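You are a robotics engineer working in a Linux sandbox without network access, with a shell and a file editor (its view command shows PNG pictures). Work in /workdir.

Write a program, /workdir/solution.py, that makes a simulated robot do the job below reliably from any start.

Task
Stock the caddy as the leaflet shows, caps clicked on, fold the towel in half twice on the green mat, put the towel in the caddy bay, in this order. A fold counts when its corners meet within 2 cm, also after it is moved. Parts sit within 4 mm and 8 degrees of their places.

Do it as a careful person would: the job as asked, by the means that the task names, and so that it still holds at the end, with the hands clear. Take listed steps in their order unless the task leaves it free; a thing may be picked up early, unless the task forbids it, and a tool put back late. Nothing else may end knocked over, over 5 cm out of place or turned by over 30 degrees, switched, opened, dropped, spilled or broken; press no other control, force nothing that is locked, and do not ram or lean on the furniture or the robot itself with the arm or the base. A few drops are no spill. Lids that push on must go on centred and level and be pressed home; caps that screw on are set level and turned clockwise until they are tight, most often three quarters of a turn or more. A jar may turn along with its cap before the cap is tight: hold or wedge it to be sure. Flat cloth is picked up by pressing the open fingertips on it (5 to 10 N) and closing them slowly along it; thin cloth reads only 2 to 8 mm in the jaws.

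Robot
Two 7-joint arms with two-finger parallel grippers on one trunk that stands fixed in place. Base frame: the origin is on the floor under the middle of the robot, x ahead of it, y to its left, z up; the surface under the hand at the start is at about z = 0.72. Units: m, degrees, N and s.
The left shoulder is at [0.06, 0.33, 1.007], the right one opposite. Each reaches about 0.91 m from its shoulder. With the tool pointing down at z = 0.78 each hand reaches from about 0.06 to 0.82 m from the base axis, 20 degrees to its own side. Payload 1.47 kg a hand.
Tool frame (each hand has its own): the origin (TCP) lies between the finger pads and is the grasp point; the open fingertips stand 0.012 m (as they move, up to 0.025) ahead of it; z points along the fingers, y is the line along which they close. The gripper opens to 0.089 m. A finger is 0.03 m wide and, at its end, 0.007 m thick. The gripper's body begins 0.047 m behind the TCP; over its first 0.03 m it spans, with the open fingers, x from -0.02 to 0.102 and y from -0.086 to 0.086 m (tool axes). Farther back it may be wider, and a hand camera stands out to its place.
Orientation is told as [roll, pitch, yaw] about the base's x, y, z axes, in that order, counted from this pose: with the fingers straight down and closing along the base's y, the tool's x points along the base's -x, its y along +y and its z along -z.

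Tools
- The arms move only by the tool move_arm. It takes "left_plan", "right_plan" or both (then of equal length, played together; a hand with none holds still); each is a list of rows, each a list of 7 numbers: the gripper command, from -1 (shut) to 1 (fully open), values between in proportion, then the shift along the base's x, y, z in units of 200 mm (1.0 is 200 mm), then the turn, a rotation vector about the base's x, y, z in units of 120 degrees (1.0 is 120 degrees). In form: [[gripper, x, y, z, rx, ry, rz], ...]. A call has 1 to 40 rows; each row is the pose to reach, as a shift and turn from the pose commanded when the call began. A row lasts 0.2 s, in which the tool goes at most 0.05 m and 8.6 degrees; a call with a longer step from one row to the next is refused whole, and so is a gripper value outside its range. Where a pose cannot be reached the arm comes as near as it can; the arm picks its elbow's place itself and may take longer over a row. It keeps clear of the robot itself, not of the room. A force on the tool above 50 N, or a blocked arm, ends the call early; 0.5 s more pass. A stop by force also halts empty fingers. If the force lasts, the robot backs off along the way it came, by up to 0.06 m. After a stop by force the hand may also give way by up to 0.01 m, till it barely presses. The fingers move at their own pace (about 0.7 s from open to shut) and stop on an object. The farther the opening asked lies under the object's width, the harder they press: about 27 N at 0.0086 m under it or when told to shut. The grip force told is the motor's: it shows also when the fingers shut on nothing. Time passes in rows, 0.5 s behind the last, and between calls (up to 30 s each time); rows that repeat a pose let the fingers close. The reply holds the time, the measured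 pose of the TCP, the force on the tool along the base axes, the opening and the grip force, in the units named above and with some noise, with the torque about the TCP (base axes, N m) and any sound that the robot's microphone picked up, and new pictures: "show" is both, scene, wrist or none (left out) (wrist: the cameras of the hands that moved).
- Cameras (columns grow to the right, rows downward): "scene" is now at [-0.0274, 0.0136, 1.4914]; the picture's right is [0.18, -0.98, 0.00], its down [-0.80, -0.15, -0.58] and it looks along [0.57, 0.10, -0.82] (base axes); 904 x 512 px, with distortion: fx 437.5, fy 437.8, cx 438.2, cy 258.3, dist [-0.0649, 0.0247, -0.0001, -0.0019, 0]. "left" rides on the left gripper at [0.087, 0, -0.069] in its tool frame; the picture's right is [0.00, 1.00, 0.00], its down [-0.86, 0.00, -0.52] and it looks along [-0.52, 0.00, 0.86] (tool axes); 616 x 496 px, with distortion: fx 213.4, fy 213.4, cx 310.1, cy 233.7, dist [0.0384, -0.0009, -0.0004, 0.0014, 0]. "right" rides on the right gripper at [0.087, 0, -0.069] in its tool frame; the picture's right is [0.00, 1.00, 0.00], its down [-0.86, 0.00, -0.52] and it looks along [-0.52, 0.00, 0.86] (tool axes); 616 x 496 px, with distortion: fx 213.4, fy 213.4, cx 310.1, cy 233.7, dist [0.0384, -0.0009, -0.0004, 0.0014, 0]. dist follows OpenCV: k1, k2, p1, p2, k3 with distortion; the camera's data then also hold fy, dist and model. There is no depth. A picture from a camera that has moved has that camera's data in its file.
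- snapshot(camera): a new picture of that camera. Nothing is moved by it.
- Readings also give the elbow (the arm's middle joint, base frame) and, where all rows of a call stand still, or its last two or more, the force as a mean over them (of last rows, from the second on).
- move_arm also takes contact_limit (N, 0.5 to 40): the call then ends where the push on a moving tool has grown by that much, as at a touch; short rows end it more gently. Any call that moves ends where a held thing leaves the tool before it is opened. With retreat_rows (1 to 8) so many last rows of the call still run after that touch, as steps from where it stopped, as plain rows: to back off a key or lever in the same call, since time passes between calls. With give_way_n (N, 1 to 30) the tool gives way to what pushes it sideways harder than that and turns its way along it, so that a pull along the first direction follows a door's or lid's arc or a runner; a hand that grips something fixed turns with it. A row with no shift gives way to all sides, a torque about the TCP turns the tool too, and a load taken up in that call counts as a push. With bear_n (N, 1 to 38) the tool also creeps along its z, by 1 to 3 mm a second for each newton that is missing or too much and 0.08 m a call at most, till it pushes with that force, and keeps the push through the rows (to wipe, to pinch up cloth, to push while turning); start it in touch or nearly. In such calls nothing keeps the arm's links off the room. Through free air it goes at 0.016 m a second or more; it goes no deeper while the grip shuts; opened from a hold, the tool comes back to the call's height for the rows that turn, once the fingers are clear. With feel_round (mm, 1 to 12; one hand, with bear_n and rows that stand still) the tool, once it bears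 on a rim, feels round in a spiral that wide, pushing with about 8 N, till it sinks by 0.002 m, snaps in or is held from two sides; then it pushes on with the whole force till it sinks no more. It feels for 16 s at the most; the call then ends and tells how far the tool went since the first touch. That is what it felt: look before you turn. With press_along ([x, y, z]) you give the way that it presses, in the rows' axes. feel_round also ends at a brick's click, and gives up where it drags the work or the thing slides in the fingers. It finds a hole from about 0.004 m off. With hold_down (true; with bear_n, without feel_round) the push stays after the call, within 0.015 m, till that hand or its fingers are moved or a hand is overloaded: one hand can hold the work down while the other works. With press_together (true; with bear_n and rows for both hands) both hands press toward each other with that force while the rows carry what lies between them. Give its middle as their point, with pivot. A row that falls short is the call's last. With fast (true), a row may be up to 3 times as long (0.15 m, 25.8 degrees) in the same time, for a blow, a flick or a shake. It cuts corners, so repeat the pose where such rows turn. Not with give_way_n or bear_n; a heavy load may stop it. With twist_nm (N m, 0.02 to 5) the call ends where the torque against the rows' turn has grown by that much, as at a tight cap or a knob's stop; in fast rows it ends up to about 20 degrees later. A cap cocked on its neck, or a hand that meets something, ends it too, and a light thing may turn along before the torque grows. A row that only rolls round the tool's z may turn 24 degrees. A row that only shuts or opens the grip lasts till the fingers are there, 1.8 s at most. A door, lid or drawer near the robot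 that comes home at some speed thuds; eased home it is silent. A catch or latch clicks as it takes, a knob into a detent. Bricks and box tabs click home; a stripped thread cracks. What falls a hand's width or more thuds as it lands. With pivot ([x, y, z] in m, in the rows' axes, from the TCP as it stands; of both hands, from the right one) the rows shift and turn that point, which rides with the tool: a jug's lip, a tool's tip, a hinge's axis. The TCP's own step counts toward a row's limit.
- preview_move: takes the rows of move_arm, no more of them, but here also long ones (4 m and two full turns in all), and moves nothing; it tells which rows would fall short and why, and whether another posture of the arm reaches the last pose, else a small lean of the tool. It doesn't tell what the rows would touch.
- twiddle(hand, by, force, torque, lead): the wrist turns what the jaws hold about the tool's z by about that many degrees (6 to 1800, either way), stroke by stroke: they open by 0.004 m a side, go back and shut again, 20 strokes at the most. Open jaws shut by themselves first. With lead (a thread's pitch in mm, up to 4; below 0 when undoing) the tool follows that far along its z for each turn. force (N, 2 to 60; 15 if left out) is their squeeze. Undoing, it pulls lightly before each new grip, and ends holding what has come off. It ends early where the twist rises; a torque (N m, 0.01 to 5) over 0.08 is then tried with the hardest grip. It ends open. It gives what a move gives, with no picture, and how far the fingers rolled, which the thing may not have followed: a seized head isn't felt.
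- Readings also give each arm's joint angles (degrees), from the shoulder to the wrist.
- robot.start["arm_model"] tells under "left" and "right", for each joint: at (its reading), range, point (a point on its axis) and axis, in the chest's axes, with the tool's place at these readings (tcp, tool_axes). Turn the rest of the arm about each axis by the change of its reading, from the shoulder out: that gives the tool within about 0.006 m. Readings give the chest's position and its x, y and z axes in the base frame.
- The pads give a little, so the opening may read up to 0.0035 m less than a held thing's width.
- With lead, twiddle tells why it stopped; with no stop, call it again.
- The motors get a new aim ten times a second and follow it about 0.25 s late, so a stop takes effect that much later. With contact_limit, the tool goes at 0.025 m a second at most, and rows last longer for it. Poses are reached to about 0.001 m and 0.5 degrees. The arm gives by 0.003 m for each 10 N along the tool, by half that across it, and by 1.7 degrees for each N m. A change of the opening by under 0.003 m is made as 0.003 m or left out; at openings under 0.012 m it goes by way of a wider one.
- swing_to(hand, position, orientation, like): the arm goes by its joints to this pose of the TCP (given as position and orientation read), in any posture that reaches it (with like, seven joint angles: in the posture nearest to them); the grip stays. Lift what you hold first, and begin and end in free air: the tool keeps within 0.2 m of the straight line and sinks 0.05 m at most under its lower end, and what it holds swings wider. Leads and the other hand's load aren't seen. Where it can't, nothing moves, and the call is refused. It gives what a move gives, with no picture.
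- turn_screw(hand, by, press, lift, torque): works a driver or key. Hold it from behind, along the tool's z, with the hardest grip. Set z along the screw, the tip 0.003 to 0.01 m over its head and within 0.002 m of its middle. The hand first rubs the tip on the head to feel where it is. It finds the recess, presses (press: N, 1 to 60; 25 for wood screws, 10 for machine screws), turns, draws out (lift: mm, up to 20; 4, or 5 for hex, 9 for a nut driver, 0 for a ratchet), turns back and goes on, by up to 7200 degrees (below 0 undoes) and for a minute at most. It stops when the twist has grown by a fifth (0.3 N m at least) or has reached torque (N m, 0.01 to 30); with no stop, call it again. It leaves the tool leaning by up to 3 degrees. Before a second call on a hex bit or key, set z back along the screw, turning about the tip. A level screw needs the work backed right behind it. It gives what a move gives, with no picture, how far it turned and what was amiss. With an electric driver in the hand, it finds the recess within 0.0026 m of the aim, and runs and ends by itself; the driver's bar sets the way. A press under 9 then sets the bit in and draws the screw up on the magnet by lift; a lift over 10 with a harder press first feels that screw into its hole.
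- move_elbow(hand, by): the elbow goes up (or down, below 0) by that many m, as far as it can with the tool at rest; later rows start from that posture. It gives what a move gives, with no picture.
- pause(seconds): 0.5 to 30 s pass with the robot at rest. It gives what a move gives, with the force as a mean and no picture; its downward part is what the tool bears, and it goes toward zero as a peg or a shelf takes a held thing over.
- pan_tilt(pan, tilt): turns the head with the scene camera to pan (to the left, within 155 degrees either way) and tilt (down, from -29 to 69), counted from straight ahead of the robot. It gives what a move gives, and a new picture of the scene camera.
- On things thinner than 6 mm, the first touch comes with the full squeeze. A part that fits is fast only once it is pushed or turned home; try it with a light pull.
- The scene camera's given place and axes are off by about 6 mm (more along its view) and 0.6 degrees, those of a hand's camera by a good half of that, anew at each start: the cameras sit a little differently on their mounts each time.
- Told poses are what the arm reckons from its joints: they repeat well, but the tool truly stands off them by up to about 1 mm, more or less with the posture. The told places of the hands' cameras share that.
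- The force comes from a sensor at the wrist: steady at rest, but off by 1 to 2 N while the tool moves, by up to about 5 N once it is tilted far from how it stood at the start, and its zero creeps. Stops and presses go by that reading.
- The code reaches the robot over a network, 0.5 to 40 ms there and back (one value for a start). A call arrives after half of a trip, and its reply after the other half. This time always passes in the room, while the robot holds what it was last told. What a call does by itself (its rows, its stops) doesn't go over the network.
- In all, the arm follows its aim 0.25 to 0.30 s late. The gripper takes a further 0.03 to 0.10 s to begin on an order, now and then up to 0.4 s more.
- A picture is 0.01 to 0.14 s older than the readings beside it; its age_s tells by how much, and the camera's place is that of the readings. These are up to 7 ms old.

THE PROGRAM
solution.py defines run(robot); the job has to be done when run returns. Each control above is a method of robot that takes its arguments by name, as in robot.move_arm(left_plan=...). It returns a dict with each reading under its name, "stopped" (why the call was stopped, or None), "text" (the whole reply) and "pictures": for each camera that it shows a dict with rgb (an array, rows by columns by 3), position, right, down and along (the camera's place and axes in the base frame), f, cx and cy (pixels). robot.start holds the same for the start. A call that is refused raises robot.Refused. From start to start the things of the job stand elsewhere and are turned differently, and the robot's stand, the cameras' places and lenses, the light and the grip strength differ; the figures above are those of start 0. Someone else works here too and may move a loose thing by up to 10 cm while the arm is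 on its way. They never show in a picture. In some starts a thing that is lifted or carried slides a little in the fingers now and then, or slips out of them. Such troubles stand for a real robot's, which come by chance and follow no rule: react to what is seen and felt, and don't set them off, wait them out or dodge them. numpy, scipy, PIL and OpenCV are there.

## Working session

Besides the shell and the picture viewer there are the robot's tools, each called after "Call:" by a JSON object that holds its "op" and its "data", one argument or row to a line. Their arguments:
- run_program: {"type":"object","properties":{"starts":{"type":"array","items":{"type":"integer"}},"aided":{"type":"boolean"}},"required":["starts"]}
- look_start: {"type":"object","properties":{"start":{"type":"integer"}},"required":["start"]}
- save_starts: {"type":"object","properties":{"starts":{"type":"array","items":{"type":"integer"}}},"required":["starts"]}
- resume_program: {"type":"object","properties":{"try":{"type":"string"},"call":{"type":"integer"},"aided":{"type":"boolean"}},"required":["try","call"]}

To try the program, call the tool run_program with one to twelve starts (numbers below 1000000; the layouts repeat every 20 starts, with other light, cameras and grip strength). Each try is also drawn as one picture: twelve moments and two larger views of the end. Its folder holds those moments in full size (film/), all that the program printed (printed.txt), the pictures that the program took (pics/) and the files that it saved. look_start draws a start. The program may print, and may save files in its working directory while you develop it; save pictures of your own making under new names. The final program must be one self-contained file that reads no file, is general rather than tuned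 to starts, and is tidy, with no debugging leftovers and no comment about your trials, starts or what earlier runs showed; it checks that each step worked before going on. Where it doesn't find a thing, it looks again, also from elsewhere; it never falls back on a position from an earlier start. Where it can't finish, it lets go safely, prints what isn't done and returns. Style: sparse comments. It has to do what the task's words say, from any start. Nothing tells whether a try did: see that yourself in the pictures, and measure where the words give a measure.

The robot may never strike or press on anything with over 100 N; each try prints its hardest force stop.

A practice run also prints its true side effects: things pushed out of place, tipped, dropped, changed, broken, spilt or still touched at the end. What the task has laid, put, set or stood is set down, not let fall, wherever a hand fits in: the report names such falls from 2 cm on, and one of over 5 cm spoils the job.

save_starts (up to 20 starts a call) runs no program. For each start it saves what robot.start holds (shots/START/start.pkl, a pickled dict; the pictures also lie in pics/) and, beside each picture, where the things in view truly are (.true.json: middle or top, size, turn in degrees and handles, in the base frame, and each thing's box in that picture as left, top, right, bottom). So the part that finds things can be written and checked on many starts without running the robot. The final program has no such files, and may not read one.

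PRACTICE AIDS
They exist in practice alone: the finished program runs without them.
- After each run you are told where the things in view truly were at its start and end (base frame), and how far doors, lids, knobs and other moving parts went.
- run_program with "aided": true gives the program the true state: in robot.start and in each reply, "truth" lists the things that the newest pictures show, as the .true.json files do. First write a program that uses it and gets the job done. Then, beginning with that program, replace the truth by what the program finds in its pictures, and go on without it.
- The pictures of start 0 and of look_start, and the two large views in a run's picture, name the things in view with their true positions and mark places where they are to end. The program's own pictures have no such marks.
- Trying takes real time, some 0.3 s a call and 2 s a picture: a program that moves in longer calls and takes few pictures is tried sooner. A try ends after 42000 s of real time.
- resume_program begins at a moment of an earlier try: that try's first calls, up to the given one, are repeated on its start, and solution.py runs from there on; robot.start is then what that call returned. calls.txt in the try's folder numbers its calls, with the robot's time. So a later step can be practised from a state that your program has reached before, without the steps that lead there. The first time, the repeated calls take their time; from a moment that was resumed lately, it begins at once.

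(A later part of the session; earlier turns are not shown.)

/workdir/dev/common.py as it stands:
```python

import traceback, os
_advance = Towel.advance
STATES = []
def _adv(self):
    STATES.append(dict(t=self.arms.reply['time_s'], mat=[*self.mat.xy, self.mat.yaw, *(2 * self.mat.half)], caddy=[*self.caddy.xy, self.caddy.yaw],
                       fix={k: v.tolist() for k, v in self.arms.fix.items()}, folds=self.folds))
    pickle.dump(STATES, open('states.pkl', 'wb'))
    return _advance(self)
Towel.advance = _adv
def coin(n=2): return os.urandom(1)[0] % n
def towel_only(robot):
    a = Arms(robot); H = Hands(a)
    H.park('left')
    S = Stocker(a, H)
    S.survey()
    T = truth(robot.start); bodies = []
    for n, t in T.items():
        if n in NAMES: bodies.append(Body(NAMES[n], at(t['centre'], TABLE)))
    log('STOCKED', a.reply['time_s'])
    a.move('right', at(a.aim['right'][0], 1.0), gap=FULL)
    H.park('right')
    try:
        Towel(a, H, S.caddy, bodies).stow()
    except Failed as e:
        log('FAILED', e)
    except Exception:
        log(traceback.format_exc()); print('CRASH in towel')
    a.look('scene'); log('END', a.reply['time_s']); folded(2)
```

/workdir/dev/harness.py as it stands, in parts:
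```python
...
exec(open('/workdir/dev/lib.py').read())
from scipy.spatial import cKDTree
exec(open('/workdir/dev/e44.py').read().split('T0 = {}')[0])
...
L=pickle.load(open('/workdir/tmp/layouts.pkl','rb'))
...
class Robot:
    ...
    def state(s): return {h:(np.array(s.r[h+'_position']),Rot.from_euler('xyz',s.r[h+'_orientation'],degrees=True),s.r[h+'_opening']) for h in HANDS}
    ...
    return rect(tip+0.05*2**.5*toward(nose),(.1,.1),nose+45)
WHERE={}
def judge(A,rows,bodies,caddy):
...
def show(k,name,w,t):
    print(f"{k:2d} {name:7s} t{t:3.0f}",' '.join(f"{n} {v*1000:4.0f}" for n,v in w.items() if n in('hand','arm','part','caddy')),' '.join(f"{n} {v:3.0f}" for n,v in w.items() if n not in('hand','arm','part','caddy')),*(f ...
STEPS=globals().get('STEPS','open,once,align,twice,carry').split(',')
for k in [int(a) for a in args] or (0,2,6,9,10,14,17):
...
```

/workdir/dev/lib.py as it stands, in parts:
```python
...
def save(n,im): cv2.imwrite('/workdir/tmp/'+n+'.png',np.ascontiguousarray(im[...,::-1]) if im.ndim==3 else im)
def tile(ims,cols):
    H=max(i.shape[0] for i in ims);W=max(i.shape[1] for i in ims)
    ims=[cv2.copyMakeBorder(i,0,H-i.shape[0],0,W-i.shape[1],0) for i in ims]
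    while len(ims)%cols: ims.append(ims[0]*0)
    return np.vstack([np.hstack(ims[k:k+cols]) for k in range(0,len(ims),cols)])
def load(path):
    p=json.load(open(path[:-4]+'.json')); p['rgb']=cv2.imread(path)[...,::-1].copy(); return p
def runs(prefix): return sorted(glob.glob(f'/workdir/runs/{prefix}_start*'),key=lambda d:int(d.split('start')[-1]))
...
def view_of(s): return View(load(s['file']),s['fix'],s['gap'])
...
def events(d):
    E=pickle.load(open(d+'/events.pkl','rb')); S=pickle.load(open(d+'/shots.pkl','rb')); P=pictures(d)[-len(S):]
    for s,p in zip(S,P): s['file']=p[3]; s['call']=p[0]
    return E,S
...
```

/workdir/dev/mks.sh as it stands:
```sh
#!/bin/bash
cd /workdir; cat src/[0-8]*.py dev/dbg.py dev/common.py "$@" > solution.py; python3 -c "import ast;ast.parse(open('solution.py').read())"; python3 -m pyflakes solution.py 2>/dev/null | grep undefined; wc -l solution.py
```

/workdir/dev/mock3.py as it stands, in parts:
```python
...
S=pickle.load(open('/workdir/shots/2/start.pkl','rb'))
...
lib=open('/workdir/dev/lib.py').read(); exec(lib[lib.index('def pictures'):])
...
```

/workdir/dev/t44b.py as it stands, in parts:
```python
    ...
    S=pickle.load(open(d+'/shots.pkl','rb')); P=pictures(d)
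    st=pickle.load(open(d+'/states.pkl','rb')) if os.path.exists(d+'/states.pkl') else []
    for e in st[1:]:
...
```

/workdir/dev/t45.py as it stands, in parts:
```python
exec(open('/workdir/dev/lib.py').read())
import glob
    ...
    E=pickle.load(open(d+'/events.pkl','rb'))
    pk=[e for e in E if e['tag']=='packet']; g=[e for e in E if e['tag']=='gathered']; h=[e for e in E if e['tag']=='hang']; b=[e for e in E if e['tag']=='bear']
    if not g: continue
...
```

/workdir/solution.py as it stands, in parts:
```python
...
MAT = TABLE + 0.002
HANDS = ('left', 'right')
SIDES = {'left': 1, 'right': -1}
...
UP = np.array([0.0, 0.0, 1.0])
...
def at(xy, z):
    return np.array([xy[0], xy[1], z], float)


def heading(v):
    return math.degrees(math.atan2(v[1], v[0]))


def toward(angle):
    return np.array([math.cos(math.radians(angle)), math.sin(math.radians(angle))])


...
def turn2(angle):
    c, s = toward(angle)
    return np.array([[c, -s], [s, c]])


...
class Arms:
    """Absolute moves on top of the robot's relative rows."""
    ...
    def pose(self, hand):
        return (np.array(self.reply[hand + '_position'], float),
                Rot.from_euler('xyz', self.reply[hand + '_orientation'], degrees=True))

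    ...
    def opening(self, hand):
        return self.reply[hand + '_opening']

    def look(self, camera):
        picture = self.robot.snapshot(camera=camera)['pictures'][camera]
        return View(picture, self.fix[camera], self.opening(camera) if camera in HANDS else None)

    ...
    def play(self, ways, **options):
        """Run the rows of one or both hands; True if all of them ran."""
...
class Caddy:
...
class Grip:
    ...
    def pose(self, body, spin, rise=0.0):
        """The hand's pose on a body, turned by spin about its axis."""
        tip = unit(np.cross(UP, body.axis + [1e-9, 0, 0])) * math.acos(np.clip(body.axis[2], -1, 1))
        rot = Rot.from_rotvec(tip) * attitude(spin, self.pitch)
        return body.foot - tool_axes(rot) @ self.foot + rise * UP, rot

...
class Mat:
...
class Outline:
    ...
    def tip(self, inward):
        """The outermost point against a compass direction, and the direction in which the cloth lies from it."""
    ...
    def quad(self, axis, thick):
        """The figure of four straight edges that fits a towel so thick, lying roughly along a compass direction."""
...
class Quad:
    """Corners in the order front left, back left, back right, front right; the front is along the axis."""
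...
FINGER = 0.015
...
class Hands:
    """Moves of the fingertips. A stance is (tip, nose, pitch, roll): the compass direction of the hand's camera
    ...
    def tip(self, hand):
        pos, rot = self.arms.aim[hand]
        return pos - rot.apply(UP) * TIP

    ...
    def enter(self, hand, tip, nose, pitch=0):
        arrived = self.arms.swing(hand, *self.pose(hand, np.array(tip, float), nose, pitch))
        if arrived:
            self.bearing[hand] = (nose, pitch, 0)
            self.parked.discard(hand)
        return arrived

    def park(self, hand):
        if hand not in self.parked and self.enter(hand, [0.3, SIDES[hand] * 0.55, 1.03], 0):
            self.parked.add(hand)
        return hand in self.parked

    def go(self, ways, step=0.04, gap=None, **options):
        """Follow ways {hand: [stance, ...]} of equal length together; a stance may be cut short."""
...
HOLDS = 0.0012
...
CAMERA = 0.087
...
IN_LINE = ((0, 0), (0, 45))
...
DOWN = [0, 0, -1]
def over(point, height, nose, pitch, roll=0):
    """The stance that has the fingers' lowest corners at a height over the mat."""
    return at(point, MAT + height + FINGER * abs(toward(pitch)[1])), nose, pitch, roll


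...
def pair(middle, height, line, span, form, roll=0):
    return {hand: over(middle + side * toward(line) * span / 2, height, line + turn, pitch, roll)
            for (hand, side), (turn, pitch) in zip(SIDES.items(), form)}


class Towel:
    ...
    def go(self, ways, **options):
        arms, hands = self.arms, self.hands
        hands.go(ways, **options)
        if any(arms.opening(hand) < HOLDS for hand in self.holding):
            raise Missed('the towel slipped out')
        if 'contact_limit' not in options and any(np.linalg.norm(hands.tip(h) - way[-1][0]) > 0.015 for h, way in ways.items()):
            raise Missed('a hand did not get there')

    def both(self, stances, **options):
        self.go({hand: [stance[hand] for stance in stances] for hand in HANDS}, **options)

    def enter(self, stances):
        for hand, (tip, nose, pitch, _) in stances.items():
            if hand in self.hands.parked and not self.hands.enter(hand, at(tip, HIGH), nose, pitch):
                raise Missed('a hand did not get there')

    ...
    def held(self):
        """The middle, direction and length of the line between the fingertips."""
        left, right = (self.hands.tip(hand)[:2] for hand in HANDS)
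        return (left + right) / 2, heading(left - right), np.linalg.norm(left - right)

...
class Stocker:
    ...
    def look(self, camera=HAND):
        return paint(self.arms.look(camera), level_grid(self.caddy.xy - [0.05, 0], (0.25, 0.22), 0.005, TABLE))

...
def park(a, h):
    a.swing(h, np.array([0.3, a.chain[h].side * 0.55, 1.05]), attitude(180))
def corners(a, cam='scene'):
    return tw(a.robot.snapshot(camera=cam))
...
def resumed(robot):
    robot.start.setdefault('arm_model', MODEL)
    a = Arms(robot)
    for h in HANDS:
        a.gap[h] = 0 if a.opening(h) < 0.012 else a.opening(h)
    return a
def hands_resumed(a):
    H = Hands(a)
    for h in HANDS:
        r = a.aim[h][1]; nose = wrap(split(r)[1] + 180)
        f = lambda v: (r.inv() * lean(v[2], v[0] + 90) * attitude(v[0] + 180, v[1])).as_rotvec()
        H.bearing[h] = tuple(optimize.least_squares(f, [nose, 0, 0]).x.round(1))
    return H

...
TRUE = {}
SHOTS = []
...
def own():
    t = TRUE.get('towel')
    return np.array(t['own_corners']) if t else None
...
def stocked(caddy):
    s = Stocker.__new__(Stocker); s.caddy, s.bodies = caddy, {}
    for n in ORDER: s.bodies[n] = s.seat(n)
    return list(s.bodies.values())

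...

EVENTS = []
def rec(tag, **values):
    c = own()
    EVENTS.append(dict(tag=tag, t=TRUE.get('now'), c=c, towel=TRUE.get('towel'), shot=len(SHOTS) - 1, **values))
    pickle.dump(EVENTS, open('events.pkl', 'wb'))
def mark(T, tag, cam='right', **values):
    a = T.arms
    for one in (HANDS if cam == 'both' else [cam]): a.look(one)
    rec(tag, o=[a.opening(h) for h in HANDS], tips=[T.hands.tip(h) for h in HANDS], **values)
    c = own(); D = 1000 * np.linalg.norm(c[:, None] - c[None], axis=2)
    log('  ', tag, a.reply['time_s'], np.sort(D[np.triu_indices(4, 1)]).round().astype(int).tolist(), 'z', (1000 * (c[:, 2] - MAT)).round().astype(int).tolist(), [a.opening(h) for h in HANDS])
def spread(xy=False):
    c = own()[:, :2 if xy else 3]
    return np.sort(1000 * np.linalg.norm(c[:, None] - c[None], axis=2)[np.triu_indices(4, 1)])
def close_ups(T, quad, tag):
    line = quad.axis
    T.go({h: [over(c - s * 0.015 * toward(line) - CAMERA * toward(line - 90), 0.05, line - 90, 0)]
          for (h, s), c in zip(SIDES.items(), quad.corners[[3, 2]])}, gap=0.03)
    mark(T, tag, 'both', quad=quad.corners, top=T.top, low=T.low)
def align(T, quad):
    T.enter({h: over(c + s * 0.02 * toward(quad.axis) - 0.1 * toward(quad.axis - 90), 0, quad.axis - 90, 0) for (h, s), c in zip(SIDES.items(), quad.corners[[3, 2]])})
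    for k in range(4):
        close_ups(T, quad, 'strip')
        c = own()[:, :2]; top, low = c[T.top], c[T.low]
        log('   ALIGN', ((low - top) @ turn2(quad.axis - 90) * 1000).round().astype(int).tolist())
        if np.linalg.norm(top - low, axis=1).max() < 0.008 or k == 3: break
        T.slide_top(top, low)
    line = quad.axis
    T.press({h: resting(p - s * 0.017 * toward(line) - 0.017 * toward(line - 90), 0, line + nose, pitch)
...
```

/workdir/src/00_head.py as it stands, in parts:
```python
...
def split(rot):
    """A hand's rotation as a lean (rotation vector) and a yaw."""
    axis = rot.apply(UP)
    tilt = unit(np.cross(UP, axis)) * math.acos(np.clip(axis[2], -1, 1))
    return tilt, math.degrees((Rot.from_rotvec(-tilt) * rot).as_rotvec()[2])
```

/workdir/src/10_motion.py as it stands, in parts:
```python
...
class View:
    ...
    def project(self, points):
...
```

View /workdir/tmp/a.png

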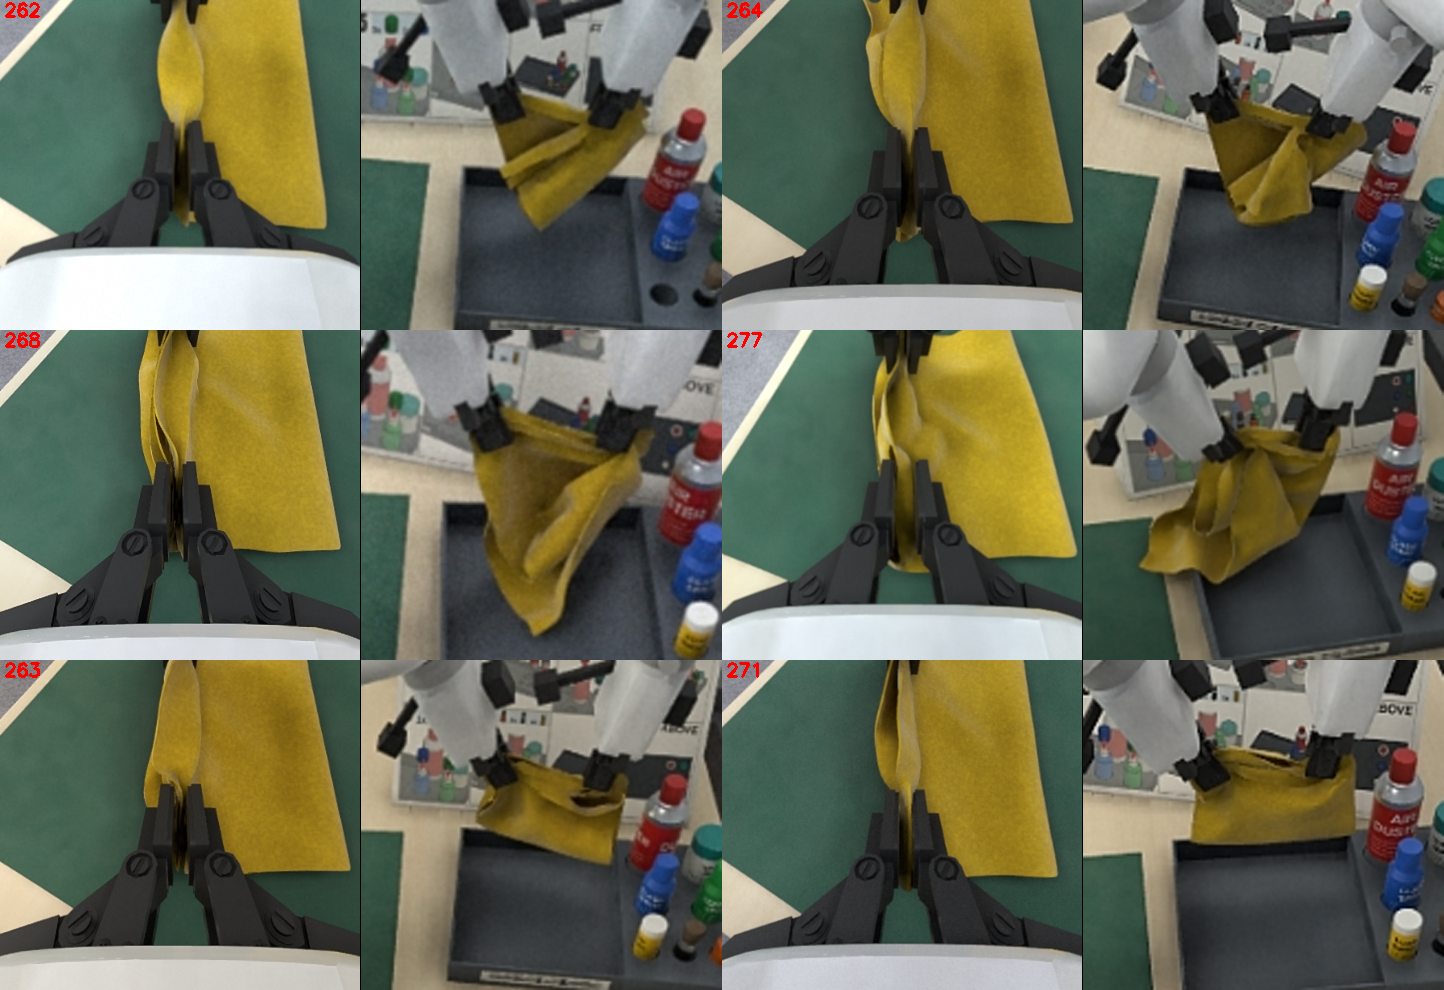

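```bash
cd /workdir && cat > dev/t45b.py <<'E'
exec(open('/workdir/dev/lib.py').read())
ims=[]
for st in (262,264,268,271):
    d=f'runs/044_start{st}'; E,S=events(d)
    for tag in ('gathered','hang','laid'):
        g=[e for e in E if e['tag']==tag][0]
        v=view_of(S[g['shot']]); u=v.project(g['tips'][0]+[0,0,.01]).astype(int); R=60 if tag!='hang' else 30
        pad=cv2.copyMakeBorder(v.rgb,200,200,200,200,0); u+=200
        im=cv2.resize(pad[u[1]-R:u[1]+R,u[0]-R:u[0]+R],(330,330),interpolation=cv2.INTER_CUBIC); im=(255*(im/255.)**.6).astype(np.uint8)
        cv2.putText(im,f'{st} {tag}',(4,16),0,.6,(255,0,0),2); ims.append(im)
save('a',tile([ims[i*3+j] for j in range(3) for i in range(4)],4))
E
python3 dev/t45b.py; ls -d --full-time -l runs/03[7-9]* runs/04[0-3]_start20* runs/04[0-2]* | awk '{print $6,$7,$9}' | sort -u | head -20; head -3 runs/044_start262/calls.txt; tail -3 runs/044_start262/calls.txt
```

```text
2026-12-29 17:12:03.144148672 runs/037_start202
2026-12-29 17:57:19.684263252 runs/038_start202
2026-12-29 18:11:43.520299687 runs/039_start202
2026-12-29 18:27:15.972339016 runs/040_start202
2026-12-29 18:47:02.588389066 runs/041_start202
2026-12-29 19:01:59.804426909 runs/042_start202
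1 2.9 s swing_to
2 6.0 s swing_to
3 6.0 s snapshot
522 909.0 s swing_to
523 909.1 s snapshot
524 909.1 s snapshot
```

View /workdir/tmp/a.png

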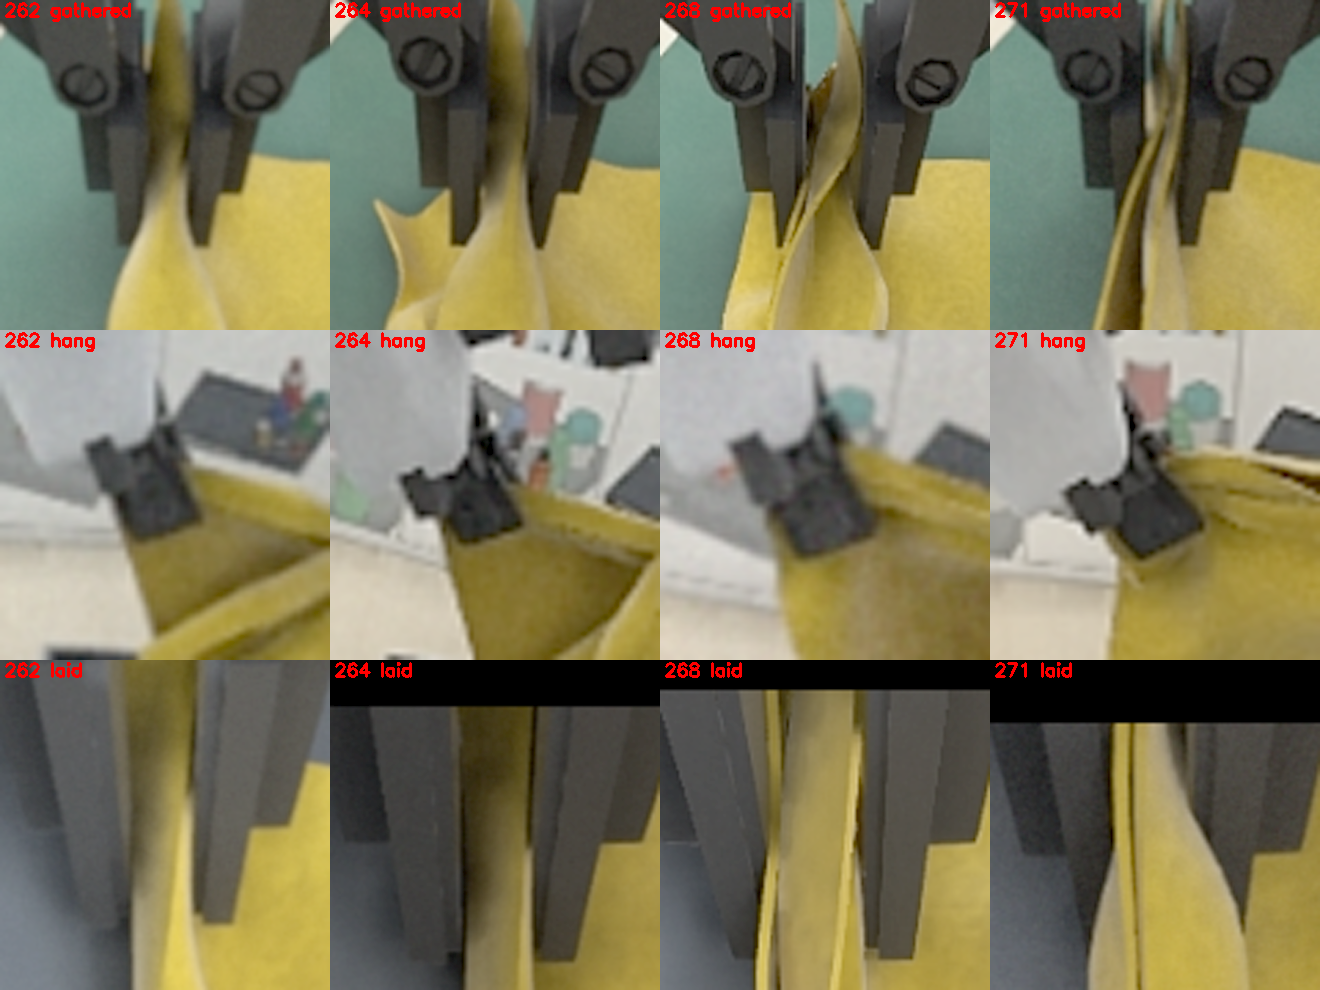

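```bash
cd /workdir && python3 - <<'E'
import glob,os,time
jobs=sorted(os.path.getmtime(p) for p in glob.glob('/tmp/bash_jobs.*/*/rc'))
f=lambda t:time.strftime('%d %H:%M:%S',time.gmtime(t))
for d in sorted(glob.glob('runs/0[0-4]*')):
    n=d.split('/')[1][:3]
    if len(glob.glob(f'runs/{n}_*'))>2 or int(n)<22: continue
    t=os.path.getmtime(d); prev=max([j for j in jobs if j<t],default=0)
    c=[l for l in open(d+'/calls.txt')]
    print(d,f(prev),f(t),round(t-prev),'|',c[0].strip()[:70],'|',c[-1].strip())
E
grep -h "pinch" runs/044_*/log.txt | grep -v pinched | grep -oE "\{'(left|right)': [0-9.]+\}" | grep -oE "0\.[0-9]+" | awk '{printf "%d\n",$1*1000+0.5}' | sort -n | uniq -c | paste -sd' '
```

```text
runs/022_start2 01 00:00:00 29 03:44:51 1798515892 | 1 2.9 s swing_to | 139 220.7 s snapshot
runs/023_start2 01 00:00:00 29 03:57:00 1798516620 | 1 2.9 s swing_to | 159 250.0 s snapshot
runs/024_start2 01 00:00:00 29 04:02:05 1798516926 | 1 2.9 s swing_to | 150 230.3 s swing_to
runs/025_start2 01 00:00:00 29 04:16:09 1798517770 | 1 2.9 s swing_to | 140 246.8 s snapshot
runs/026_start2 01 00:00:00 29 04:28:36 1798518517 | 1 2.9 s swing_to | 134 233.8 s snapshot
runs/027_start2 01 00:00:00 29 04:37:25 1798519045 | 1 2.9 s swing_to | 125 212.7 s snapshot
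runs/028_start2 01 00:00:00 29 04:43:27 1798519407 | 1 2.9 s swing_to | 132 230.8 s snapshot
runs/029_start2 01 00:00:00 29 04:48:18 1798519699 | 1 2.9 s swing_to | 135 232.3 s snapshot
runs/030_start2 01 00:00:00 29 04:56:51 1798520212 | 1 2.9 s swing_to | 151 262.8 s snapshot
runs/031_start2 01 00:00:00 29 05:04:50 1798520690 | 1 2.9 s swing_to | 154 269.7 s snapshot
runs/037_start202 01 00:00:00 29 17:12:03 1798564323 | 1 3.0 s swing_to | 340 597.1 s snapshot
runs/038_start202 01 00:00:00 29 17:57:19 1798567040 | 1 3.0 s swing_to | 297 542.0 s snapshot
runs/039_start202 01 00:00:00 29 18:11:43 1798567904 | 1 3.0 s swing_to | 320 590.8 s move_arm
runs/040_start202 01 00:00:00 29 18:27:15 1798568836 | 1 3.0 s swing_to | 320 587.7 s move_arm
runs/041_start202 01 00:00:00 29 18:47:02 1798570023 | 1 3.0 s swing_to | 310 572.3 s move_arm
runs/042_start202 01 00:00:00 29 19:01:59 1798570920 | 1 3.0 s swing_to | 329 580.6 s move_arm
      3 0      24 2      22 3       5 4       1 6       1 8       2 10       1 12
```

```bash
cd /workdir && cat dev/res.py | head -40; cat dev/mock3.py | head -30; python3 - <<'E'
exec(open('/workdir/dev/lib.py').read())
for st in (260,262,263,264,268,271,273,277):
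    d=f'runs/044_start{st}'; E,S=events(d)
    g=[e for e in E if e['tag']=='gathered']; t=g[0]['t'] if g else 600
    p=[e for e in E if e['tag']=='packet' and e['t']<t][-1]
    c=S[p['shot']]['call']; L=[l.strip() for l in open(d+'/calls.txt')]
    print(st,L[c-4:c+1])
E
```

```text
RES = {502.1: ([0.5604, 0.2497, -0.1443, 0.4599, 0.3998], [0.6442, -0.1692, 1.902], {'left': [0.0009, -0.0021, 0.0005, 0.0052, 0.0026, -0.004], 'right': [-0.0007, 0.0012, 0.0053, 0.0055, 0.0054, -0.0041], 'scene': [-0.0007, -0.0063, 0.0027, -0.0004, -0.0038, 0.0024]}),
       504.5: ([0.6094, 0.1496, 0.0384, 0.4591, 0.3992], [0.7016, -0.3037, 2.5645], {'left': [-0.0014, -0.0026, -0.0007, -0.0046, -0.0102, 0.0074], 'right': [0.001, -0.0008, 0.003, -0.004, 0.0004, 0.0023], 'scene': [0.0015, 0.0003, -0.0066, 0.0059, -0.0064, -0.0016]}),
       479.0: ([0.5601, 0.2492, -0.2475, 0.4571, 0.3975], [0.6379, -0.1643, 2.258], {'left': [0.002, -0.0014, 0.0024, 0.0019, 0.0046, 0.0025], 'right': [0.003, -0.0021, 0.0023, 0.0027, 0.0103, -0.0049], 'scene': [-0.0067, -0.0063, 0.012, 0.0114, -0.0096, -0.0074]}),
       606.6: ([0.5597, 0.1995, -0.4284, 0.4599, 0.3998], [0.6467, -0.2066, -1.8425], {'left': [0.0003, -0.0008, 0.0022, 0.0001, -0.0014, -0.0035], 'right': [0.0027, 0.001, 0.0, 0.0012, -0.0005, -0.0049], 'scene': [0.0009, 0.0042, -0.0065, 0.0075, -0.0149, -0.0168]}),
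       480.3: ([0.6086, 0.3007, 0.0012, 0.4575, 0.3985], [0.7119, -0.1067, 0.4819], {'left': [0.0027, -0.0028, 0.0001, 0.0017, 0.0025, -0.0024], 'right': [0.0032, -0.0027, 0.0041, 0.0034, -0.0072, 0.0034], 'scene': [-0.0001, -0.0034, 0.0051, 0.002, -0.0045, -0.0113]})}
def resume_towel(robot, key=None):
    a = resumed(robot); H = hands_resumed(a); H.parked = set() if key else set(HANDS)
    mat, caddy, fix = RES[key or min(RES, key=lambda t: abs(t - robot.start['time_s']))]
    a.fix.update({k: np.array(v) for k, v in fix.items()})
    caddy = Caddy(*caddy)
    T = Towel(a, H, caddy, stocked(caddy)); T.mat = Mat(*mat); T.folds = 1
    return a, H, T
def guarded(f):
    def run(robot):
        try: f(robot)
        except Exception:
            log(traceback.format_exc()); print('CRASH')
    return run
def rel(a, tag, cam='scene', axis=CREASE):
    """true corners relative to the lowest one, along the strip / across it / up, in mm"""
    a.look(cam); c = own()
    d = c - c[c[:, 2].argmin()]; order = np.argsort(c[:, 2])
    r = np.c_[d[:, :2] @ turn2(axis), d[:, 2]] * 1000; D = 1000 * np.linalg.norm(c[:, None] - c[None], axis=2)
    log(f"{tag:10s} t{a.reply['time_s']}", c[order[0]].round(3), {int(k): r[k].round().astype(int).tolist() for k in order[1:]}, 'max %.0f' % D.max(), 'top', TRUE['towel']['top_z'], 'o', a.opening('left'), a.opening('right'))
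    return c
# crash test of a resume experiment with the kinematic robot and a stored picture
import sys,os,pickle,json,glob,re,numpy as np,cv2
src=open('/workdir/dev/harness.py').read()
os.makedirs('/workdir/tmp/mock',exist_ok=True); os.chdir('/workdir/tmp/mock'); open('log.txt','w')
exec(open('/workdir/solution.py').read())
S=pickle.load(open('/workdir/shots/2/start.pkl','rb'))
exec(src[src.index('class Robot'):src.index('def rect')])
d='/workdir/runs/035_start202'
sh=[s for s in pickle.load(open(d+'/shots.pkl','rb')) if s['camera']=='scene' and abs(s['t']-502.1)<.2][0]
def load(path):
    p=json.load(open(path[:-4]+'.json')); p['rgb']=cv2.imread(path)[...,::-1].copy(); return p
lib=open('/workdir/dev/lib.py').read(); exec(lib[lib.index('def pictures'):])
f=min((p for p in pictures(d) if p[2]=='scene'),key=lambda p:abs(p[1]-502.2))[3]
class R(Robot):
    def snapshot(s,camera): return {'pictures':{camera:load(f)},'truth':list(sh['truth'].values())}
    def pause(s,seconds): return s.r
S['time_s']=502.1
r=R(); A=Arms(r); H=Hands(A)
for h in HANDS: H.park(h)
r.r['time_s']=502.1; r.start=r.r
run(r); print(open('log.txt').read()[-int(sys.argv[1]) if len(sys.argv)>1 else -1500:]); print('time',r.r['time_s']-502.1)
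260 ['347 589.0 s swing_to', '348 590.8 s move_arm', '349 590.8 s snapshot', '350 590.8 s snapshot', '351 592.6 s move_arm']
262 ['492 855.9 s swing_to', '493 857.7 s move_arm', '494 857.7 s snapshot', '495 857.7 s snapshot', '496 859.7 s move_arm']
263 ['376 657.3 s swing_to', '377 659.1 s move_arm', '378 659.1 s snapshot', '379 659.2 s snapshot', '380 661.1 s move_arm']
264 ['382 643.4 s swing_to', '383 645.2 s move_arm', '384 645.2 s snapshot', '385 645.2 s snapshot', '386 647.2 s move_arm']
268 ['365 635.3 s swing_to', '366 637.0 s move_arm', '367 637.0 s snapshot', '368 637.1 s snapshot', '369 639.1 s move_arm']
271 ['379 651.2 s swing_to', '380 652.9 s move_arm', '381 653.0 s snapshot', '382 653.0 s snapshot', '383 655.0 s move_arm']
273 ['387 643.3 s swing_to', '388 645.0 s move_arm', '389 645.0 s snapshot', '390 645.1 s snapshot', '391 647.0 s move_arm']
277 ['339 586.1 s swing_to', '340 587.9 s move_arm', '341 588.0 s snapshot', '342 588.0 s snapshot', '343 590.0 s move_arm']
```

```bash
cd /workdir && cat > dev/mkres.py <<'E'
exec(open('/workdir/dev/lib.py').read())
out={}
for st in (260,263,264,268,271,273,277):
    d=f'runs/044_start{st}'; E,S=events(d); state=pickle.load(open(d+'/states.pkl','rb'))[-1]
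    g=[e for e in E if e['tag']=='gathered']; t=g[0]['t'] if g else 600
    p=[e for e in E if e['tag']=='packet' and e['t']<t][-1]
    r=lambda v:np.round(v,4).tolist()
    out[round(p['t'],1)]=dict(start=st,call=S[p['shot']]['call']-2,mat=r(state['mat']),caddy=r(state['caddy']),fix={k:r(v) for k,v in state['fix'].items()},K=r(p['K']),quad=r(p['quad']),order=[p['low'][0],p['top'][0],p['top'][1],p['low'][1]])
    print(st,out[round(p['t'],1)]['call'])
open('dev/res44.py','w').write('\nRES = '+repr(out)+'''
EVENTS = []
def rec(tag, **values):
    EVENTS.append(dict(tag=tag, t=TRUE.get('now'), c=own(), towel=TRUE.get('towel'), shot=len(SHOTS) - 1, **values))
    pickle.dump(EVENTS, open('events.pkl', 'wb'))
def mark(T, tag, cam='right', **values):
    a = T.arms
    for one in (HANDS if cam == 'both' else [cam]): a.look(one)
    tips = [T.hands.tip(h) for h in HANDS]
    rec(tag, o=[a.opening(h) for h in HANDS], tips=tips, **values)
    c = own()[T.order]; D = 1000 * np.linalg.norm(c[:, None] - c[None], axis=2); d = c - tips[0]
    d = np.c_[d[:, :2] @ turn2(T.hands.bearing['left'][0] - 90), d[:, 2]] * 1000
    print(f"{tag:9s} max {D.max():.0f}", '|'.join(' '.join('%.0f' % v for v in r) for r in d), 'o', *(round(1000 * a.opening(h), 1) for h in HANDS), 'g', *(a.reply[h + '_grip_force'] for h in HANDS))
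def resume_packet(robot):
    a = resumed(robot); H = hands_resumed(a); H.parked = {'right'}
    R = RES[min(RES, key=lambda t: abs(t - robot.start['time_s']))]
    a.fix.update({k: np.array(v) for k, v in R['fix'].items()})
    caddy = Caddy(*R['caddy'])
    T = Towel(a, H, caddy, stocked(caddy)); T.mat = Mat(*R['mat']); T.folds = 2; T.order = R['order']
    T.quad, T.K, T.start = Quad(np.array(R['quad']), None), np.array(R['K']), R['start']
    return a, H, T
def guarded(f):
    def run(robot):
        try: f(robot)
        except Exception:
            print(traceback.format_exc()[-600:]); print('CRASH')
    return run
''')
E
python3 dev/mkres.py
cat > dev/e45.py <<'E'

def gather(self, edge, insets, steps, depth, outside, rest, force=8, stages=()):
    arms, hands = self.arms, self.hands
    line, gap = heading(edge[0] - edge[1]), depth + outside
    way = toward(line - 90)
    feet = {hand: end - side * toward(line) * (inset + FINGER * toward(pitch)[0]) + depth * way
            for (hand, side), end, inset, (_, pitch) in zip(SIDES.items(), edge, insets, IN_LINE)}
    def stance(hand, gap, height):
        index = HANDS.index(hand)
        return over(feet[hand] - gap / 2 * way, height, line, IN_LINE[index][1], -math.degrees(math.atan2(steps[index], gap + 0.007)))
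    self.go({'left': [(at(hands.tip('left'), MAT + 0.06),), stance('left', gap, 0.05)]}, gap=gap)
    self.enter({'right': over(feet['right'] - gap / 2 * way - 0.05 * toward(line), 0, line, IN_LINE[1][1])})
    self.go({hand: [stance(hand, gap, 0.04)] for hand in HANDS}, gap=gap)
    self.go({hand: [stance(hand, gap, 0.002)] for hand in HANDS}, step=0.02)
    press = {'bear_n': force, 'press_along': DOWN}
    arms.play({hand: [(*arms.aim[hand], gap)] * 7 for hand in HANDS}, **press)
    mark(self, 'down', 'both')
    ends = [gap, *stages, rest]
    for a, b in zip(ends, ends[1:]):
        gaps, rows = np.linspace(a, b, 4), {}
        for hand in HANDS:
            (pos, rot), poses = arms.aim[hand], [hands.pose(hand, *stance(hand, left, 0)) for left in (*gaps, b)]
            rows[hand] = [(pos + pose[0] - poses[0][0], pose[1] * poses[0][1].inv() * rot, late) for pose, late in zip(poses[1:], gaps)]
        arms.play(rows, **press)
        mark(self, 'gap%.0f' % (1000 * b), 'both')
    arms.play({hand: [(arms.aim[hand][0] + 0.005 * UP, arms.aim[hand][1], left) for left in (rest, rest, 0)] for hand in HANDS})
    mark(self, 'shut', 'both')
    hands.go({hand: [(hands.tip(hand) + 0.02 * UP,)] for hand in HANDS}, step=0.015)
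    self.holding = {hand for hand in HANDS if arms.opening(hand) >= HOLDS}
    mark(self, 'gathered', 'both')

@guarded
def run(robot):
    a, H, T = resume_packet(robot)
    edge = np.array([T.K, T.K + T.quad.corners[0] - T.quad.corners[3]])
    gather(T, edge, (0.012, 0.035), (0.0035, 0.0055), 0.054, 0.016, 0.013, stages=(0.05, 0.035, 0.022))
    middle, line, span = T.held(); into = toward(line - 90)
    for s, height in ((0.015, 0.05), (0.03, 0.075), (0.06, 0.125), (0.07, 0.19)):
        T.both([pair(middle + s * into, height, line, span, IN_LINE)], step=0.03)
        mark(T, 'up%.0f' % (1000 * height), 'left')
    mark(T, 'hang', 'scene')
E
cat > dev/mock5.py <<'E'
# crash test of a packet resume experiment
import sys,os,pickle,json,glob,re,numpy as np,cv2
src=open('/workdir/dev/harness.py').read()
os.makedirs('/workdir/tmp/mock',exist_ok=True); os.chdir('/workdir/tmp/mock'); open('log.txt','w')
exec(open('/workdir/solution.py').read())
S=pickle.load(open('/workdir/shots/2/start.pkl','rb'))
exec(src[src.index('class Robot'):src.index('def rect')])
exec(src[src.index('from scipy.spatial import cKD'):].split('\n')[0]); exec(src[src.index('WHERE={}'):src.index("STEPS=globals")])
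t,R0=[(t,v) for t,v in RES.items() if v['start']==int(sys.argv[1])][0]
class R(Robot):
    def snapshot(s,camera): return {'pictures':{camera:S['pictures'][camera]},'truth':[dict(name='towel',own_corners=[[*R0['K'],.723]]*4,lies_open=.3,top_z=.74)]}
    def pause(s,seconds): return s.r
r=R(); A=Arms(r); H=Hands(A)
for h in HANDS: H.park(h)
H.enter('left',*over(np.array(R0['K'])-CAMERA*toward(75),.05,75,0)[:3])
r.r['time_s']=t; r.start=r.r; r.rows=[]
run(r); m=Mat(*R0['mat']); caddy=Caddy(*R0['caddy']); show(0,'all',judge(A,r.rows,stocked(caddy),caddy),r.r['time_s']-t)
E
dev/mks.sh dev/res44.py dev/e45.py && python3 dev/mock5.py 268
```

```text
260 348
263 377
264 383
268 366
271 380
273 388
277 340
2124 solution.py
down      max 0 -19 27 -1|-19 27 -1|-19 27 -1|-19 27 -1 o 70.0 70.0 g 0.0 0.1
gap50     max 0 -29 27 -1|-29 27 -1|-29 27 -1|-29 27 -1 o 50.0 50.0 g 0.0 0.1
gap35     max 0 -37 27 -1|-37 27 -1|-37 27 -1|-37 27 -1 o 35.0 35.0 g 0.0 0.1
gap22     max 0 -43 27 -1|-43 27 -1|-43 27 -1|-43 27 -1 o 22.0 22.0 g 0.0 0.1
gap13     max 0 -48 27 -1|-48 27 -1|-48 27 -1|-48 27 -1 o 13.0 13.0 g 0.0 0.1
shut      max 0 -48 27 -6|-48 27 -6|-48 27 -6|-48 27 -6 o 3.0 3.0 g 0.0 0.1
gathered  max 0 -48 27 -26|-48 27 -26|-48 27 -26|-48 27 -26 o 3.0 3.0 g 0.0 0.1
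up50      max 0 -63 27 -49|-63 27 -49|-63 27 -49|-63 27 -49 o 3.0 3.0 g 0.0 0.1
up75      max 0 -78 27 -74|-78 27 -74|-78 27 -74|-78 27 -74 o 3.0 3.0 g 0.0 0.1
up125     max 0 -108 27 -124|-108 27 -124|-108 27 -124|-108 27 -124 o 3.0 3.0 g 0.0 0.1
up190     max 0 -118 27 -189|-118 27 -189|-118 27 -189|-118 27 -189 o 3.0 3.0 g 0.0 0.1
hang      max 0 -118 27 -189|-118 27 -189|-118 27 -189|-118 27 -189 o 3.0 3.0 g 0.0 0.1
 0 all     t 20 hand   60 arm  129 part  392 caddy  250 j7 103 j4  79 ik   0 j6  40 tiltl  10 tiltr  47
```

Call:
{"op": "resume_program", "data": {
  "try": "044_start268",
  "call": 366,
  "aided": true
}}

```text
start 268: the program ran to its end; ended at 665 s after 34 calls; force stops 0; side effects: kit towel is still touched; picture: runs/045_start268/film.png
truly, at the start (base frame, m): cleaning caddy middle [0.638, -0.165, 0.738], turned -88.0 degrees; air duster can middle [0.377, 0.002, 0.8], turned 124.0 degrees; wipes pot middle [0.443, -0.32, 0.761], turned -26.0 degrees; blue spray bottle middle [0.433, -0.203, 0.772], turned 13.0 degrees; green spray bottle middle [0.388, -0.142, 0.772], turned -102.0 degrees; swab tube middle [0.328, -0.196, 0.759], turned 0.0 degrees; keyboard brush middle [0.343, -0.383, 0.76], turned -32.0 degrees; label remover bottle middle [0.464, -0.116, 0.757], turned -108.0 degrees; blue spray cap middle [0.468, -0.065, 0.733], turned -107.0 degrees; green spray cap middle [0.326, -0.141, 0.733], turned -110.0 degrees; red spray cap middle [0.469, 0.011, 0.733], turned -165.0 degrees; teal pot lid middle [0.35, -0.312, 0.728], turned -27.0 degrees; towel middle [0.502, 0.231, 0.74], its own corners [[0.535, 0.274, 0.723], [0.56, 0.139, 0.723], [0.549, 0.127, 0.723], [0.354, 0.28, 0.723]], 31%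 lying open; green mat top [0.56, 0.25, 0.722], turned -90.0 degrees; caddy bay top [0.635, -0.095, 0.725], turned -88.0 degrees
truly, at the end (base frame, m): cleaning caddy middle [0.638, -0.165, 0.738], turned -88.0 degrees; blue spray bottle middle [0.641, -0.233, 0.777], turned 13.0 degrees; swab tube middle [0.57, -0.224, 0.764], turned 1.0 degrees; keyboard brush middle [0.572, -0.27, 0.765], turned -29.0 degrees; label remover bottle middle [0.574, -0.316, 0.762], turned -108.0 degrees; towel middle [0.484, 0.277, 0.859], its own corners [[0.556, 0.323, 0.953], [0.454, 0.265, 0.783], [0.546, 0.321, 0.868], [0.548, 0.325, 0.923]], 11% lying open; green mat top [0.56, 0.25, 0.722], turned -90.0 degrees; caddy bay top [0.635, -0.095, 0.725], turned -88.0 degrees
down      max 14 -13 26 6|-16 22 7|-19 24 11|-15 24 20 o 71.2 71.2 g 2.9 2.1
gap50     max 14 -21 24 1|-23 21 2|-27 24 5|-23 25 15 o 50.3 52.1 g 2.9 4.5
gap35     max 33 -14 22 -0|-14 21 2|-16 15 11|-21 22 32 o 33.6 33.3 g 0.7 3.6
gap22     max 38 -8 20 -0|-9 21 1|-10 15 10|-14 22 37 o 21.7 21.7 g 0.9 3.5
gap13     max 41 -6 20 -0|-6 20 1|-8 14 10|-4 21 41 o 14.8 13.7 g 8.0 3.4
shut      max 44 -3 17 -5|-3 18 -3|-4 12 7|-1 18 39 o 12.3 7.2 g 24.5 22.9
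gathered  max 69 -32 16 -19|-6 20 -1|-6 15 12|0 21 42 o 12.3 6.1 g 25.0 19.7
up50      max 104 -48 7 -49|-7 20 -1|-5 15 12|1 21 42 o 12.3 6.1 g 24.3 20.4
up75      max 132 -51 -14 -74|-6 20 0|-6 14 12|1 21 42 o 12.3 6.1 g 25.1 20.0
up125     max 199 -24 -88 -124|-8 19 -2|-5 14 12|1 20 41 o 12.3 6.1 g 25.2 20.2
up190     max 208 -4 -99 -130|-5 11 -43|-6 14 11|-0 19 41 o 12.3 6.1 g 24.9 20.0
hang      max 207 -4 -98 -129|-4 10 -44|-6 14 11|-0 19 41 o 12.3 6.1 g 24.9 20.0
```

Call:
{"op": "resume_program", "data": {
  "try": "044_start277",
  "call": 340,
  "aided": true
}}

```text
start 277: the program ran to its end; ended at 610 s after 34 calls; force stops 1, the hardest at 99 N; side effects: kit towel is still touched; picture: runs/046_start277/film.png
truly, at the start (base frame, m): cleaning caddy middle [0.645, -0.308, 0.738], turned -89.0 degrees; air duster can middle [0.463, -0.149, 0.8], turned -7.0 degrees; wipes pot middle [0.468, -0.441, 0.761], turned -11.0 degrees; blue spray bottle middle [0.362, -0.391, 0.772], turned -86.0 degrees; green spray bottle middle [0.481, -0.323, 0.772], turned 175.0 degrees; swab tube middle [0.335, -0.276, 0.759], turned -61.0 degrees; keyboard brush middle [0.399, -0.442, 0.76], turned 94.0 degrees; label remover bottle middle [0.469, -0.215, 0.757], turned 117.0 degrees; blue spray cap middle [0.431, -0.516, 0.733], turned 69.0 degrees; green spray cap middle [0.359, -0.176, 0.733], turned -107.0 degrees; red spray cap middle [0.407, -0.326, 0.733], turned -163.0 degrees; teal pot lid middle [0.335, -0.48, 0.728], turned -79.0 degrees; towel middle [0.571, 0.037, 0.741], its own corners [[0.601, 0.079, 0.723], [0.619, -0.04, 0.736], [0.638, -0.054, 0.723], [0.43, 0.056, 0.723]], 30% lying open; green mat top [0.56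, 0.1, 0.722], turned -90.0 degrees; caddy bay top [0.644, -0.238, 0.725], turned -89.0 degrees
truly, at the end (base frame, m): cleaning caddy middle [0.645, -0.308, 0.738], turned -89.0 degrees; swab tube middle [0.577, -0.366, 0.764], turned -46.0 degrees; towel middle [0.47, 0.127, 0.859], its own corners [[0.546, 0.159, 0.944], [0.433, 0.208, 0.734], [0.539, 0.166, 0.909], [0.545, 0.167, 0.934]], 13% lying open; green mat top [0.56, 0.1, 0.722], turned -90.0 degrees; caddy bay top [0.644, -0.238, 0.725], turned -89.0 degrees
down      max 21 -10 20 5|-13 24 7|-19 23 12|-12 30 24 o 70.9 70.9 g 2.6 1.4
gap50     max 22 -19 19 1|-22 22 3|-28 23 8|-21 30 20 o 50.7 52.1 g 3.1 4.3
gap35     max 25 -18 20 -1|-17 21 -0|-28 21 9|-19 30 22 o 34.4 35.9 g 3.0 3.9
gap22     max 33 -10 17 -1|-11 22 0|-21 23 8|-13 25 31 o 22.0 22.0 g 1.6 3.2
gap13     max 32 -6 17 0|-7 22 0|-12 28 17|-10 25 31 o 14.1 14.1 g 3.8 3.6
shut      max 33 -3 16 -4|-4 20 -3|-8 25 16|-3 23 28 o 10.8 5.1 g 26.4 28.3
gathered  max 40 -3 15 -6|-5 21 -2|-6 27 21|1 25 32 o 10.4 4.4 g 25.1 27.7
up50      max 39 -4 15 -6|-5 21 -2|-4 27 21|4 25 31 o 10.4 4.4 g 25.1 27.8
up75      max 39 -5 15 -5|-5 22 -2|-4 27 22|4 25 32 o 10.4 4.4 g 25.5 27.9
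up125     max 187 -99 8 -124|-5 21 -4|-4 27 21|4 25 31 o 10.4 4.4 g 25.4 27.9
up190     max 240 -84 -54 -177|-5 22 -3|-4 28 22|4 25 32 o 10.4 4.4 g 25.0 28.0
hang      max 243 -84 -59 -178|-5 22 -3|-4 28 22|4 25 32 o 10.4 4.4 g 25.0 28.0
```

```bash
cd /workdir; ls -d --full-time -l runs/04[5-9]* | awk '{print $7,$9}'
```

```text
23:29:00.205102622 runs/045_start268
23:59:58.577181005 runs/046_start277
```

```bash
cd /workdir && cat > dev/t46.py <<'E'
exec(open('/workdir/dev/lib.py').read())
ims=[]; tags=sys.argv[2].split(','); hand=sys.argv[3] if len(sys.argv)>3 else 'left'
for r in sys.argv[1].split(','):
    d=runs(r)[0]; E,S=events(d)
    for tag in tags:
        g=[e for e in E if e['tag']==tag][0]; s=[s for s in S[:g['shot']+1] if s['camera']==hand][-1]
        v=view_of(s); u=v.project(g['tips'][HANDS.index(hand)]+[0,0,.005]).astype(int); R=75
        pad=cv2.copyMakeBorder(v.rgb,200,200,200,200,0); u+=200
        im=cv2.resize(pad[u[1]-R:u[1]+R,u[0]-R:u[0]+R],(330,330),interpolation=cv2.INTER_CUBIC); im=(255*(im/255.)**.7).astype(np.uint8)
        cv2.putText(im,f'{r} {tag}',(4,16),0,.6,(255,0,0),2); ims.append(im)
save('a',tile(ims,4))
E
python3 dev/t46.py 045,046 down,gap50,gap35,gap22,gap13,shut,up50,up190
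```

```text
(no output)
```

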